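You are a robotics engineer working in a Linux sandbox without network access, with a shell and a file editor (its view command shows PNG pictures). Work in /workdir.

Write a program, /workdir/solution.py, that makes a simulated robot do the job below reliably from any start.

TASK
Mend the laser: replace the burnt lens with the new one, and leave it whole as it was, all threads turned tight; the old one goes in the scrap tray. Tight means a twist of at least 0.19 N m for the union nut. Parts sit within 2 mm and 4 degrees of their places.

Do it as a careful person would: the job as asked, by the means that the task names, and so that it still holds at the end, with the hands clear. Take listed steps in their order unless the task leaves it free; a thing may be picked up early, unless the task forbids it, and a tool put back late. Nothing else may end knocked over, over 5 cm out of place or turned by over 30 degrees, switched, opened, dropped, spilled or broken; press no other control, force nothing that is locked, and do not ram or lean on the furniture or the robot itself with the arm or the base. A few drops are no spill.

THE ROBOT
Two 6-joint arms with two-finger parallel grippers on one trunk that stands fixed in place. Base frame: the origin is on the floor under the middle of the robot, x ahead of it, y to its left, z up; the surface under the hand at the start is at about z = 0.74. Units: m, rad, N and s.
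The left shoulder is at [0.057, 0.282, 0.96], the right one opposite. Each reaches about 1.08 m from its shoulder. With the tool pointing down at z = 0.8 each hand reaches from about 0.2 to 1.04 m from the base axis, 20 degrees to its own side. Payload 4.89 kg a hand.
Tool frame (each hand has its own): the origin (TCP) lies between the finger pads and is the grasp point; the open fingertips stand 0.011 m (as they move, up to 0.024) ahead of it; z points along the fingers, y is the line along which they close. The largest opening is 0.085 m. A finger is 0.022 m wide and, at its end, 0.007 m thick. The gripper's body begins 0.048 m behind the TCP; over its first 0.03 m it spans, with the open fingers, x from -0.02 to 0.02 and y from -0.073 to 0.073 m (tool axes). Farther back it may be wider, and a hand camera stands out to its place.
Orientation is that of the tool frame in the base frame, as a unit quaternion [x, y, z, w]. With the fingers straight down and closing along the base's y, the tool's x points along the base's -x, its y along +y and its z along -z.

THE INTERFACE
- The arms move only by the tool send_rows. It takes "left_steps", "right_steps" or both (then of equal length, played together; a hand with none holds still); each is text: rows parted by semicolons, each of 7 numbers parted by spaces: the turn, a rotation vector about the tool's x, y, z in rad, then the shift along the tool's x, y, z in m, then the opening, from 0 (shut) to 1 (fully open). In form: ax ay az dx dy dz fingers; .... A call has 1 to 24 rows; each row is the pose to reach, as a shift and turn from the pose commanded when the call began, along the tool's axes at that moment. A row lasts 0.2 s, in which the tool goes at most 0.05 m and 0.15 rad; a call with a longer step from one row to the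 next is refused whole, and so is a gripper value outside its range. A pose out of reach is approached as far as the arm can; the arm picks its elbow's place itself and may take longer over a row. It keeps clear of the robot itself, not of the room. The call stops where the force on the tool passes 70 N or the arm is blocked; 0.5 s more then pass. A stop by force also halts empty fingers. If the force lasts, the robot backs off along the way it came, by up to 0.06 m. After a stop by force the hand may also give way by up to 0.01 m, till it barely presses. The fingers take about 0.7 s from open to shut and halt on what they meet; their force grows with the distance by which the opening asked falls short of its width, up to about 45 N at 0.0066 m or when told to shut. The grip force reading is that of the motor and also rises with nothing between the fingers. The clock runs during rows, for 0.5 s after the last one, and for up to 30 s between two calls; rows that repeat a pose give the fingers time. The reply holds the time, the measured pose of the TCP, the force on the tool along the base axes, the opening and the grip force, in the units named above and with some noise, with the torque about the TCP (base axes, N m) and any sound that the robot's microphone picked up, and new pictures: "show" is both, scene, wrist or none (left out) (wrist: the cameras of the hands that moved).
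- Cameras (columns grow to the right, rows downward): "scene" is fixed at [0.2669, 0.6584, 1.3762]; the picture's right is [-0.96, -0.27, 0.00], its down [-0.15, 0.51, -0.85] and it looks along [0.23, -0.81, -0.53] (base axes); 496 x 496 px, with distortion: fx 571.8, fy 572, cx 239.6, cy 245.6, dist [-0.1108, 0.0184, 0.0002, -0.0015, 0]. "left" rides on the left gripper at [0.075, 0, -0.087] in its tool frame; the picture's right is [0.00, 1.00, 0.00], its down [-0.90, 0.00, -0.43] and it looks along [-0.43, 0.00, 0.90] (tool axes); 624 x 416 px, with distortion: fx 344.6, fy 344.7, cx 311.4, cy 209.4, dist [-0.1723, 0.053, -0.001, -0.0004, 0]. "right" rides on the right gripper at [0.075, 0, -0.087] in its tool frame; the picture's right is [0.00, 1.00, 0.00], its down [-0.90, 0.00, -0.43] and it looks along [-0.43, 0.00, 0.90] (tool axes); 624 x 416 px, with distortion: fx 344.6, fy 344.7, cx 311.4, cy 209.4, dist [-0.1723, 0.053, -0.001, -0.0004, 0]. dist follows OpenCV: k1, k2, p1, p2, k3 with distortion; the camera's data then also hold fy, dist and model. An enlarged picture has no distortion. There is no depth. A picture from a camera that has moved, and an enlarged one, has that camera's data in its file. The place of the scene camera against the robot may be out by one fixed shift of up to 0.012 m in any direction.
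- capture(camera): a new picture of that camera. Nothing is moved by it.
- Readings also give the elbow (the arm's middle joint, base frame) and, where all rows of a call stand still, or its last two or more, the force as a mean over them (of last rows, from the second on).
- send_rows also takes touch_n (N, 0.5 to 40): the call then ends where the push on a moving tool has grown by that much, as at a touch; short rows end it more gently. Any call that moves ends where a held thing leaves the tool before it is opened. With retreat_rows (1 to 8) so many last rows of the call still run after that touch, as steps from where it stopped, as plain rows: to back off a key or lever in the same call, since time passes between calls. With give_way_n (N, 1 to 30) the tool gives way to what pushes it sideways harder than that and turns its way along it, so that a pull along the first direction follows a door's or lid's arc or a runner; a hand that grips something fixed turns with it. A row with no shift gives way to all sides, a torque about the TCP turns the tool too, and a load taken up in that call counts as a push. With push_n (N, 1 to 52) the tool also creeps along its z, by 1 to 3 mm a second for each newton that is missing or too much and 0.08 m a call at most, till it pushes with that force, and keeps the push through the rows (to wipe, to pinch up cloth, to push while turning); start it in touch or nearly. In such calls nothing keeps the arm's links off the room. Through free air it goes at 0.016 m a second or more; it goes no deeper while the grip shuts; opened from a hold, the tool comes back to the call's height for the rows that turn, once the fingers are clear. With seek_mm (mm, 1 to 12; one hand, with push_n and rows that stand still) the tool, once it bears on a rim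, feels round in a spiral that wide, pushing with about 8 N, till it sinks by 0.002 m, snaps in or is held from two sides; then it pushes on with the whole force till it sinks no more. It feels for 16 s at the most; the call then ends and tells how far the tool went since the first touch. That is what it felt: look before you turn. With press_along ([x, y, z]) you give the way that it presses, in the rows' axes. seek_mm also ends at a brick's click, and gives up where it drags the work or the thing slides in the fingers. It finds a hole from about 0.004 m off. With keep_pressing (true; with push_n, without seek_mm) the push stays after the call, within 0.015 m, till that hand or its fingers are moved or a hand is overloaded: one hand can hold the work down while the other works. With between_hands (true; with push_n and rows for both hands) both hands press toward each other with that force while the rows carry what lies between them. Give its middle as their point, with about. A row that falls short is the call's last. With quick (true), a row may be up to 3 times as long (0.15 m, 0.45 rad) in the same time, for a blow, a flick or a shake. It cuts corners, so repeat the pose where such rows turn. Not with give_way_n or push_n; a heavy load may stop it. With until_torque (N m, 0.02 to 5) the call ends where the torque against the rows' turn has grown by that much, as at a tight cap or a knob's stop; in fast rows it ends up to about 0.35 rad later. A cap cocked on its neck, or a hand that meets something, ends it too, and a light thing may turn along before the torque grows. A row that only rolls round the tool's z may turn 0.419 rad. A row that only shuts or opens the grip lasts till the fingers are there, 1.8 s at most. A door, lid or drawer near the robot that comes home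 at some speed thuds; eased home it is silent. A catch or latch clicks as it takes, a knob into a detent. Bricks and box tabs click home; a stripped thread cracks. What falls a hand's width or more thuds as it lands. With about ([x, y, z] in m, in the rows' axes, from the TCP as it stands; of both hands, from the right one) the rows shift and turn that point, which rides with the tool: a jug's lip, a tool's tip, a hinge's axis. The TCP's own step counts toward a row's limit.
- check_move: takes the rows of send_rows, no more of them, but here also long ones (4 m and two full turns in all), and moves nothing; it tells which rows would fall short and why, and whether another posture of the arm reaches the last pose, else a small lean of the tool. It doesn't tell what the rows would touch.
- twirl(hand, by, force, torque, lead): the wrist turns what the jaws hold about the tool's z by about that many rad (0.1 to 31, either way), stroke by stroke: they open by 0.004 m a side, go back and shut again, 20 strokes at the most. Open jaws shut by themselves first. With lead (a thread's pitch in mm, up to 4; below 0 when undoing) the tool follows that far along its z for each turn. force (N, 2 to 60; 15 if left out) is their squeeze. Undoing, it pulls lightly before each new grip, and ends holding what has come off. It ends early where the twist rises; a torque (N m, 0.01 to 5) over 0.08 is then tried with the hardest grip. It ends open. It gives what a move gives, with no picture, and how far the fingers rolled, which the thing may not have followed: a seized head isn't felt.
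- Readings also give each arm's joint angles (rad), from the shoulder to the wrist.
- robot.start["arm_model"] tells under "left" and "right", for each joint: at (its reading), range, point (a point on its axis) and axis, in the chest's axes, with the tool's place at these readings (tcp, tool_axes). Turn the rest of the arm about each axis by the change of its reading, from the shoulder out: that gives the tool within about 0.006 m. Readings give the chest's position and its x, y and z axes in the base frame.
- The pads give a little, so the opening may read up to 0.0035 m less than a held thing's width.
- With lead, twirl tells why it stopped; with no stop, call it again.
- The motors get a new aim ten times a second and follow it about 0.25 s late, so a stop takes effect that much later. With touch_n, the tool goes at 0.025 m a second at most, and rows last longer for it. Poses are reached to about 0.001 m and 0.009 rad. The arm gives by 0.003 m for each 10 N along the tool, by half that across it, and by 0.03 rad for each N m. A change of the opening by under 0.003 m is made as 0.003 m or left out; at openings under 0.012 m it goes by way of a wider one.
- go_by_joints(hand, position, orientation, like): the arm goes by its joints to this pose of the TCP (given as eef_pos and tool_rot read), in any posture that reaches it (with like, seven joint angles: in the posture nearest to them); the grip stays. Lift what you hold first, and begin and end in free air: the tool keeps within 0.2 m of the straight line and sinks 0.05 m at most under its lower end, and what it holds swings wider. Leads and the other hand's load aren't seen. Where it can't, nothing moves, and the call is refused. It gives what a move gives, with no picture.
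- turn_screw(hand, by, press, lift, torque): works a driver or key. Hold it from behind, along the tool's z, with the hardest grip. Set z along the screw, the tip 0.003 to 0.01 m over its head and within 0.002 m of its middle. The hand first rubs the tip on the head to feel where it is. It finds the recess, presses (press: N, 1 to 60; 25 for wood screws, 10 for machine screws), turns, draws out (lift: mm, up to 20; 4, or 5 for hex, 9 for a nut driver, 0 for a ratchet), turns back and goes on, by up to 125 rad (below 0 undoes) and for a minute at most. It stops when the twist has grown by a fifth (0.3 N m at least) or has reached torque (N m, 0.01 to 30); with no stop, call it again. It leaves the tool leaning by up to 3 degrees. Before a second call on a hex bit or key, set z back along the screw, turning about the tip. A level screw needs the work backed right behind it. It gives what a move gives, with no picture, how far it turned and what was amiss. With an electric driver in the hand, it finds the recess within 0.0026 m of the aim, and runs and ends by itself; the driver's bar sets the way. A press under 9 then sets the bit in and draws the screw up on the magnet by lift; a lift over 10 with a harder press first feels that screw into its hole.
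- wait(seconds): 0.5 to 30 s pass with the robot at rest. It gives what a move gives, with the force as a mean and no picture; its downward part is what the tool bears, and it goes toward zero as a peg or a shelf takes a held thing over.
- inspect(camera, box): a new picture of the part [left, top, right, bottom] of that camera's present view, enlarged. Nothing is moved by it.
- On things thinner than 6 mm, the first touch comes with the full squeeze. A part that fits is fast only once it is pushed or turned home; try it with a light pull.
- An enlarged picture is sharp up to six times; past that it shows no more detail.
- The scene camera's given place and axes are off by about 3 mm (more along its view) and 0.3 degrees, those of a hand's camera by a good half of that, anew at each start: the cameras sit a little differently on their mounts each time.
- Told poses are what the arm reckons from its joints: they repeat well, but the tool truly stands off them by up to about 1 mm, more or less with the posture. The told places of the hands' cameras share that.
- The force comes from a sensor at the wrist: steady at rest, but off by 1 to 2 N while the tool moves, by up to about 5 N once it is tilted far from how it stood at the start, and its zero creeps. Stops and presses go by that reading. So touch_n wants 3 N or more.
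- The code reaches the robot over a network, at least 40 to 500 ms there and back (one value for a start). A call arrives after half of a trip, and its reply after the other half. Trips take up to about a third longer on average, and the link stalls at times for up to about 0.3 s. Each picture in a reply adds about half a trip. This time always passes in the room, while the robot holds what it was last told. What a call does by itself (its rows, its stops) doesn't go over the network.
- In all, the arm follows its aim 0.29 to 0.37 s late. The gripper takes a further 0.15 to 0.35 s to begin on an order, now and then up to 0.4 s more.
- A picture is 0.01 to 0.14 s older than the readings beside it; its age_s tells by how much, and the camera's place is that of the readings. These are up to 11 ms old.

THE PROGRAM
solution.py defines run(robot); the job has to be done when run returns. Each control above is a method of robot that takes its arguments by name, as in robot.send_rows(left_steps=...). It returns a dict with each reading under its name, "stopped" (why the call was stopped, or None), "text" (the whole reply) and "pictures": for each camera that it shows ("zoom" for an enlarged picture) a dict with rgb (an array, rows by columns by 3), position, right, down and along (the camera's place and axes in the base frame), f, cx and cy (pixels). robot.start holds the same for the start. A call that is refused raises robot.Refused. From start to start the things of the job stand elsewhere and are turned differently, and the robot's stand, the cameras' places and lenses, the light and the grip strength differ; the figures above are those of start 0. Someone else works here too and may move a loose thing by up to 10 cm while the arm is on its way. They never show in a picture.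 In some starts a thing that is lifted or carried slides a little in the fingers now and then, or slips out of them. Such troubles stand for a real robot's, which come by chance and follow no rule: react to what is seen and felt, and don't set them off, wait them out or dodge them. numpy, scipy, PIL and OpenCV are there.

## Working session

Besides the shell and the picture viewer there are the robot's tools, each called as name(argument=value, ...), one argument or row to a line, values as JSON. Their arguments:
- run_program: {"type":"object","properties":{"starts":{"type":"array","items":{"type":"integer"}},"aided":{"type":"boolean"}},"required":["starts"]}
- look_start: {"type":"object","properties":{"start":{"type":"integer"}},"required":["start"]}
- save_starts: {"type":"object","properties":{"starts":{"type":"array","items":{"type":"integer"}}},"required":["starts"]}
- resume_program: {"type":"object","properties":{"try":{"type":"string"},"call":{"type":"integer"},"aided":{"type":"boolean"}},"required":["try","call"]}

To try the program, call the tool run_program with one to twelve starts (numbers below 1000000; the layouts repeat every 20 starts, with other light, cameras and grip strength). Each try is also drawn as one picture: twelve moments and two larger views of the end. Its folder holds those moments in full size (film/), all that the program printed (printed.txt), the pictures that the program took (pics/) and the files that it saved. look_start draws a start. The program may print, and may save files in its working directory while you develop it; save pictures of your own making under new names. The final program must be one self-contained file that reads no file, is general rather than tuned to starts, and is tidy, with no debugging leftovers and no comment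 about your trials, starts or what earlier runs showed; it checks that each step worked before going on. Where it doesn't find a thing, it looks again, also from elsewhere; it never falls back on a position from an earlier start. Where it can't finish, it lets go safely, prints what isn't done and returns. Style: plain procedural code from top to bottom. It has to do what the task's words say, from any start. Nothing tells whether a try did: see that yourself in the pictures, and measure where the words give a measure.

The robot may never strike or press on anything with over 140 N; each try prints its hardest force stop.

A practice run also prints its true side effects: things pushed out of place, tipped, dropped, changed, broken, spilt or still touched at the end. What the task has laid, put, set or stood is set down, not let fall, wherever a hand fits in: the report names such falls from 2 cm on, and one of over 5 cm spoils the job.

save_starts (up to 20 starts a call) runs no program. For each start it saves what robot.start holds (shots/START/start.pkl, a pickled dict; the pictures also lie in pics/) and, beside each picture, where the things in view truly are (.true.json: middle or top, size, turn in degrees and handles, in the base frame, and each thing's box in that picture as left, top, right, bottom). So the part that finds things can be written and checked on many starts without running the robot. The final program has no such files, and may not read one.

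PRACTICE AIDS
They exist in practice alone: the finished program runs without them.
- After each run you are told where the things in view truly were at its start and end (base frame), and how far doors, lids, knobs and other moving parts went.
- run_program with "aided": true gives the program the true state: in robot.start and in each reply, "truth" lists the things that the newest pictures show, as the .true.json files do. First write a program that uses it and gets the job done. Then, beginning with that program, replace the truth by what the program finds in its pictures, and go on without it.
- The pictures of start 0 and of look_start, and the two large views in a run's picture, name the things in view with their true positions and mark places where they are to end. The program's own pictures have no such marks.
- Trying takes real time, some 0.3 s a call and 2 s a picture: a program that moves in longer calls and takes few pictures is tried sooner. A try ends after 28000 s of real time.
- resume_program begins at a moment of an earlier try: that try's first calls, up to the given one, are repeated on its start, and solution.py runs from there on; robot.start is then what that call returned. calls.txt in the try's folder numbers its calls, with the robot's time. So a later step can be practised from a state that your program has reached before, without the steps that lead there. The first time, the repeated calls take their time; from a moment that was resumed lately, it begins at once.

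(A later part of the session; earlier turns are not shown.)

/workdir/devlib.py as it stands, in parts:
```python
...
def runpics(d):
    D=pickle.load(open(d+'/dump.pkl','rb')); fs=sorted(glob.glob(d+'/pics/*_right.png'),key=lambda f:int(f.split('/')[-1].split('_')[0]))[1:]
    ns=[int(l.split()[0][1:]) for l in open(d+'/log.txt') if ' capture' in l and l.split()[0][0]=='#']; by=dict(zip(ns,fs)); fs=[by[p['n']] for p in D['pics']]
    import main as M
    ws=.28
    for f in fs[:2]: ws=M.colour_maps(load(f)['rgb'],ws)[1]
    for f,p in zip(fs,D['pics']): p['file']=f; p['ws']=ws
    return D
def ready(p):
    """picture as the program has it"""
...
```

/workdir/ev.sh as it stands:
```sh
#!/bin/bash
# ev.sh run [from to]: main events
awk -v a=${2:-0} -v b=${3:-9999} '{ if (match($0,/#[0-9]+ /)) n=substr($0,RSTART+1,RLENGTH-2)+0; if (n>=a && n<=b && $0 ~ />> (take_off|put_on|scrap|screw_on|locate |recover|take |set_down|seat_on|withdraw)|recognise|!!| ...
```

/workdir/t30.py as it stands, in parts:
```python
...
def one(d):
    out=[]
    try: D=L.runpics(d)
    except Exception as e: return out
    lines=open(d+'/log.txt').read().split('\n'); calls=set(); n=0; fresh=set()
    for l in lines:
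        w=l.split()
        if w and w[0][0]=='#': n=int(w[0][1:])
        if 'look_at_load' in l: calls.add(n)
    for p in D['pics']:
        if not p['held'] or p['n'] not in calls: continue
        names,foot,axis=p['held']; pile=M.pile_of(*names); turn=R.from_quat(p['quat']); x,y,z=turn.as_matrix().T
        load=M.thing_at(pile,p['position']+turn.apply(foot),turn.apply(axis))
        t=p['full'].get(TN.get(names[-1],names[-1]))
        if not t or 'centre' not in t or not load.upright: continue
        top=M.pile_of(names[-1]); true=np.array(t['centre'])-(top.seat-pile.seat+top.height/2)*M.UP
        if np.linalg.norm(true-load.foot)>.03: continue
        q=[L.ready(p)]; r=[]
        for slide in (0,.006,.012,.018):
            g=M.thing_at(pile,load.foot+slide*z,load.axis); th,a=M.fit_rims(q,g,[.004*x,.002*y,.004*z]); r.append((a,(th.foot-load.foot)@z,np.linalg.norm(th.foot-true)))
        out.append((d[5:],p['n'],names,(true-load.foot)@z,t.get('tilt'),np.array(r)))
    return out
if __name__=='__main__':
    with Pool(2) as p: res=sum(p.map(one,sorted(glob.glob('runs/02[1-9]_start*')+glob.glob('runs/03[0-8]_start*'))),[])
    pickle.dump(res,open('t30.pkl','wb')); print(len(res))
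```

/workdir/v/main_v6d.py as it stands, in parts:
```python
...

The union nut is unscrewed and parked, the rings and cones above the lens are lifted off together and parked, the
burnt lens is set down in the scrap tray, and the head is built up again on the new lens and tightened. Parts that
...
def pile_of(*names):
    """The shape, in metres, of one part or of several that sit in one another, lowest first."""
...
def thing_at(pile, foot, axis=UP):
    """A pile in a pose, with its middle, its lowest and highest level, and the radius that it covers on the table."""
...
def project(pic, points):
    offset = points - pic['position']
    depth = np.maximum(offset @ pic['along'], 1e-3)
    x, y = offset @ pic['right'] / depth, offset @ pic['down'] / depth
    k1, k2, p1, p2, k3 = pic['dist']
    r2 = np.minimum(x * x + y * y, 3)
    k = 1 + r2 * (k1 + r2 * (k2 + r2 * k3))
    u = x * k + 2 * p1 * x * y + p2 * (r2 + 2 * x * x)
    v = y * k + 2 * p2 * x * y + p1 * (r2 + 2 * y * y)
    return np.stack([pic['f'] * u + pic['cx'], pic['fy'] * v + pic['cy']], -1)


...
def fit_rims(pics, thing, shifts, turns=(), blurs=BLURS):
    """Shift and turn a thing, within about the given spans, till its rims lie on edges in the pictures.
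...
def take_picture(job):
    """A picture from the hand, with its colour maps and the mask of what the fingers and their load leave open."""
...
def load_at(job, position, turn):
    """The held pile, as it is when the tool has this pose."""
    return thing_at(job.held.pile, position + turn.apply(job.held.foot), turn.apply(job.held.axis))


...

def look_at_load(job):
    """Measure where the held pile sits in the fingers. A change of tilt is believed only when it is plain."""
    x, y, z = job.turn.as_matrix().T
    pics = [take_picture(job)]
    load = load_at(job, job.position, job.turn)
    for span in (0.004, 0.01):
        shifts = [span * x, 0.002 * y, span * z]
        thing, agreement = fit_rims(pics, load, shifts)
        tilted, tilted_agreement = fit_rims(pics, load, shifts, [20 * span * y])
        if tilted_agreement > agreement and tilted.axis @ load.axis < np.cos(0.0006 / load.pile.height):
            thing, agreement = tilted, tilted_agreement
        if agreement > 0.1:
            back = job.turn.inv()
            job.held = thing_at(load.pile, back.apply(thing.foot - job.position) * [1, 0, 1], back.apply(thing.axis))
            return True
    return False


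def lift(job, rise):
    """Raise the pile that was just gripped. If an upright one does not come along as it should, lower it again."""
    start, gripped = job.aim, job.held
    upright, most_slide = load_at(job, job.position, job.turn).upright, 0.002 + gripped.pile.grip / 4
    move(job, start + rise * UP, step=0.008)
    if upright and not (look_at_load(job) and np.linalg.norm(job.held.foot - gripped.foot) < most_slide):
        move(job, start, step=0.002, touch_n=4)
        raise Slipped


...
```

View /workdir/o.png

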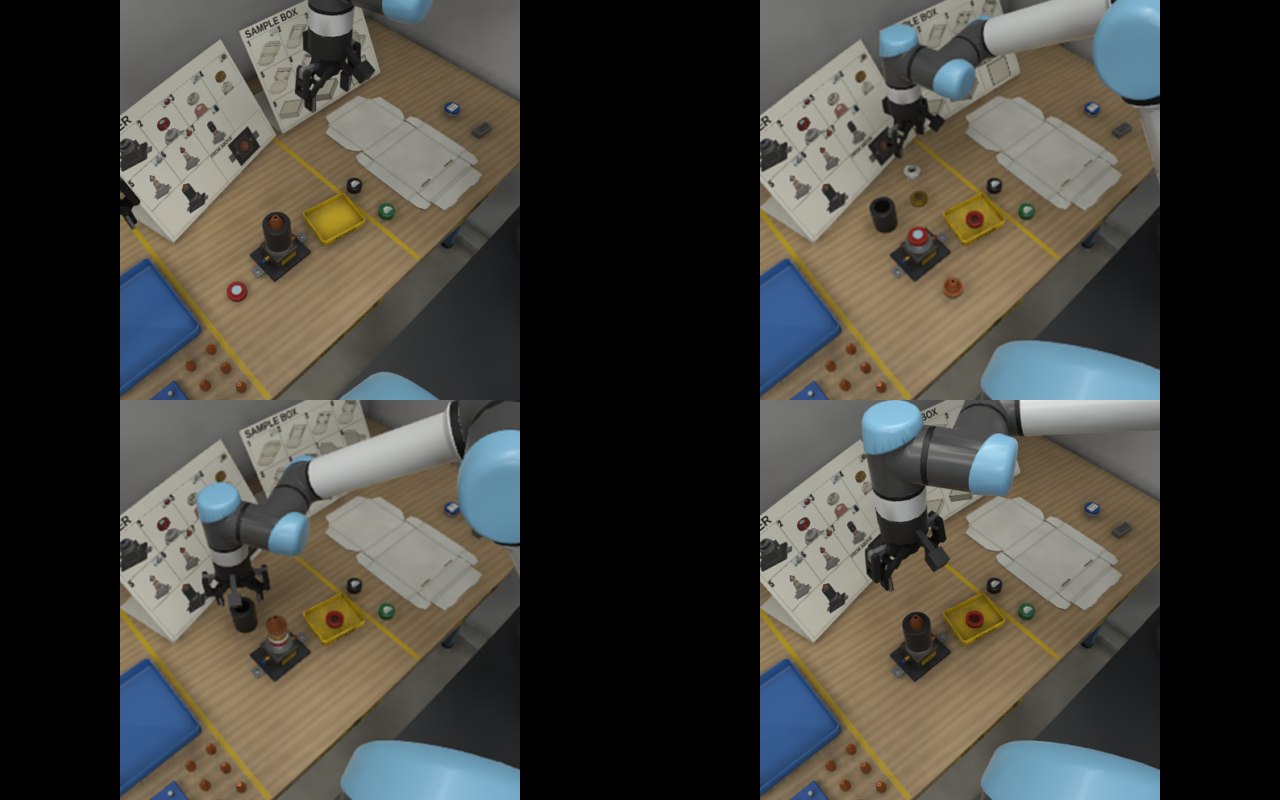

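```bash
cd /workdir && python - <<'E'
s=open('main.py').read()
old=s[s.index('def look_at_load'):s.index('def lift(job')]
new='''def look_at_load(job):
    """Measure where the held pile sits in the fingers. A large slide or a new tilt is believed only if it is plain."""
    x, y, z = job.turn.as_matrix().T
    pics, back = [take_picture(job)], job.turn.inv()
    load, least = load_at(job, job.position, job.turn), 0.1
    for slide, span in ((0, 0.004), (0, 0.01), (0.014, 0.004)):
        guess, shifts = thing_at(load.pile, load.foot + slide * z, load.axis), [span * x, 0.002 * y, span * z]
        thing, agreement = fit_rims(pics, guess, shifts)
        tilted, tilted_agreement = fit_rims(pics, guess, shifts, [20 * span * y])
        if tilted_agreement > agreement and tilted.axis @ load.axis < np.cos(0.0006 / load.pile.height):
            thing, agreement = tilted, tilted_agreement
        if agreement > least:
            job.held = thing_at(load.pile, back.apply(thing.foot - job.position) * [1, 0, 1], back.apply(thing.axis))
            least = 1.25 * agreement
    return least > 0.1


'''
s=s.replace(old,new)
open('main.py','w').write(s)
E
cat > t32.py <<'E'
import numpy as np, glob, sys, pickle, importlib.util, devlib as L, main as M
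from types import SimpleNamespace as NS
from scipy.spatial.transform import Rotation as R
from multiprocessing import Pool
sp=importlib.util.spec_from_file_location('old','v/main_v6d.py'); O=importlib.util.module_from_spec(sp); sp.loader.exec_module(O)
TN={'nut':'union nut'}
def one(d):
    out=[]
    try: D=L.runpics(d)
    except Exception as e: return out
    calls=set(); n=0
    for l in open(d+'/log.txt'):
        w=l.split()
        if w and w[0][0]=='#': n=int(w[0][1:])
        if 'look_at_load' in l: calls.add(n)
    for p in D['pics']:
        if not p['held'] or p['n'] not in calls: continue
        names,foot,axis=p['held']; pile=M.pile_of(*names); turn=R.from_quat(p['quat'])
        t=p['full'].get(TN.get(names[-1],names[-1]))
        if not t or 'centre' not in t: continue
        top=M.pile_of(names[-1]); up=(top.seat-pile.seat+top.height/2); q=L.ready(p); r=[]
        for X in (O,M):
            job=NS(turn=turn,position=p['position'],held=M.thing_at(pile,foot,axis)); X.take_picture=lambda j:q
            ok=X.look_at_load(job); ld=M.load_at(job,job.position,turn)
            r.append((ok,round(np.linalg.norm(ld.foot+ld.axis*up-t['centre'])*1000,1),round(np.degrees(np.arccos(ld.axis[2])))))
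        out.append((d[5:],p['n'],'+'.join(m.split()[0] for m in names),t.get('tilt'),*r))
    return out
if __name__=='__main__':
    with Pool(2) as p: res=sum(p.map(one,sorted(glob.glob('runs/02[1-9]_start*')+glob.glob('runs/03[0-8]_start*'))),[])
    print(len(res),'median err',np.median([r[5][1] for r in res]))
    for r in res:
        if r[4]!=r[5]: print(str(r).replace('np.float64',''))
E
time OMP_NUM_THREADS=1 python t32.py
```

```text
/workdir/t32.py:25: RuntimeWarning: invalid value encountered in arccos
  r.append((ok,round(np.linalg.norm(ld.foot+ld.axis*up-t['centre'])*1000,1),round(np.degrees(np.arccos(ld.axis[2])))))
/workdir/t32.py:25: RuntimeWarning: invalid value encountered in arccos
  r.append((ok,round(np.linalg.norm(ld.foot+ld.axis*up-t['centre'])*1000,1),round(np.degrees(np.arccos(ld.axis[2])))))
multiprocessing.pool.RemoteTraceback: 
"""
Traceback (most recent call last):
  File "/workdir/t32.py", line 25, in one
    r.append((ok,round(np.linalg.norm(ld.foot+ld.axis*up-t['centre'])*1000,1),round(np.degrees(np.arccos(ld.axis[2])))))
                                                                              ~~~~~^^^^^^^^^^^^^^^^^^^^^^^^^^^^^^^^^^^
ValueError: cannot convert float NaN to integer
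"""

The above exception was the direct cause of the following exception:

Traceback (most recent call last):
  File "/workdir/t32.py", line 29, in <module>
    with Pool(2) as p: res=sum(p.map(one,sorted(glob.glob('runs/02[1-9]_start*')+glob.glob('runs/03[0-8]_start*'))),[])
                               ~~~~~^^^^^^^^^^^^^^^^^^^^^^^^^^^^^^^^^^^^^^^^^^^^^^^^^^^^^^^^^^^^^^^^^^^^^^^^^^^^^^^
ValueError: cannot convert float NaN to integer

real	0m11.725s
user	0m18.873s
sys	0m0.423s
```

```bash
cd /workdir && sed -i 's/np.arccos(ld.axis\[2\])/np.arccos(min(ld.axis[2],1))/' t32.py && time OMP_NUM_THREADS=1 python t32.py
```

```text
503 median err 0.9
('022_start6025', 195, 'seal+powder+inner+outer', 0, (True, (12.3), 1), (np.True_, (0.7), 0))
('030_start2047', 101, 'seal+powder+inner+outer', 0, (True, (12.2), 0), (np.True_, (1.0), 0))
('030_start2047', 104, 'seal+powder+inner+outer', 7, (True, (13.8), 9), (np.True_, (0.8), 7))
('030_start4027', 235, 'new', 4, (True, (7.9), 5), (np.True_, (27.9), 8))
('038_start15036', 101, 'seal+powder+inner+outer', 0, (True, (13.8), 0), (np.True_, (1.2), 0))
('038_start15036', 104, 'seal+powder+inner+outer', 6, (True, (14.5), 3), (np.True_, (0.6), 6))
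('038_start15036', 109, 'seal+powder+inner+outer', 4, (True, (19.3), 3), (np.True_, (1.2), 4))
('038_start15036', 114, 'seal+powder+inner+outer', 1, (True, (22.1), 1), (np.True_, (1.5), 4))
('038_start15036', 260, 'seal', 4, (True, (3.0), 4), (np.True_, (8.7), 8))
real	2m41.004s
user	5m1.119s
sys	0m1.901s
```

```bash
cd /workdir && python - <<'E'
s=open('main.py').read()
s=s.replace("for slide, span in ((0, 0.004), (0, 0.01), (0.014, 0.004)):","for slide, span in ((0, 0.004), (0, 0.01), (0 if load.pile.flat else 0.014, 0.004)):")
open('main.py','w').write(s)
E
python - <<'E'
import t32
for d in ('runs/030_start4027','runs/038_start15036','runs/026_start1027','runs/030_start2047'):
    for r in t32.one(d):
        if r[4]!=r[5] or r[5][1]>3: print(str(r).replace('np.float64',''))
E
```

```text
('030_start4027', 235, 'new', 4, (True, (7.9), 5), (np.True_, (7.9), 5))
('038_start15036', 101, 'seal+powder+inner+outer', 0, (True, (13.8), 0), (np.True_, (1.2), 0))
('038_start15036', 104, 'seal+powder+inner+outer', 6, (True, (14.5), 3), (np.True_, (0.6), 6))
('038_start15036', 109, 'seal+powder+inner+outer', 4, (True, (19.3), 3), (np.True_, (1.2), 4))
('038_start15036', 114, 'seal+powder+inner+outer', 1, (True, (22.1), 1), (np.True_, (1.5), 4))
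('026_start1027', 277, 'new', 0, (True, (15.8), 0), (np.True_, (15.8), 0))
('026_start1027', 280, 'new', 0, (True, (151.9), 0), (np.True_, (151.9), 0))
('030_start2047', 101, 'seal+powder+inner+outer', 0, (True, (12.2), 0), (np.True_, (1.0), 0))
('030_start2047', 104, 'seal+powder+inner+outer', 7, (True, (13.8), 9), (np.True_, (0.8), 7))
```

```bash
cd /workdir && cp main.py v/main_v6e.py && printf "import sys\nsys.path.insert(0,'/workdir')\nfrom dev import run\n" > solution.py; cat > odd.sh <<'E'
#!/bin/bash
# odd.sh RUN: unusual events per start
for d in runs/$1_start*; do echo "== ${d#runs/} $(tail -1 $d/calls.txt | cut -d' ' -f1-2) $(tr '\n' ' ' < $d/printed.txt | cut -c1-110)"; ./ev.sh ${d#runs/} 0 9999 110 | grep -E '!!|heard|False|passed|blocked|recover' | cut -c1-90 | head -${2:-6}; done
E
chmod +x odd.sh
```

```text
(no output)
```

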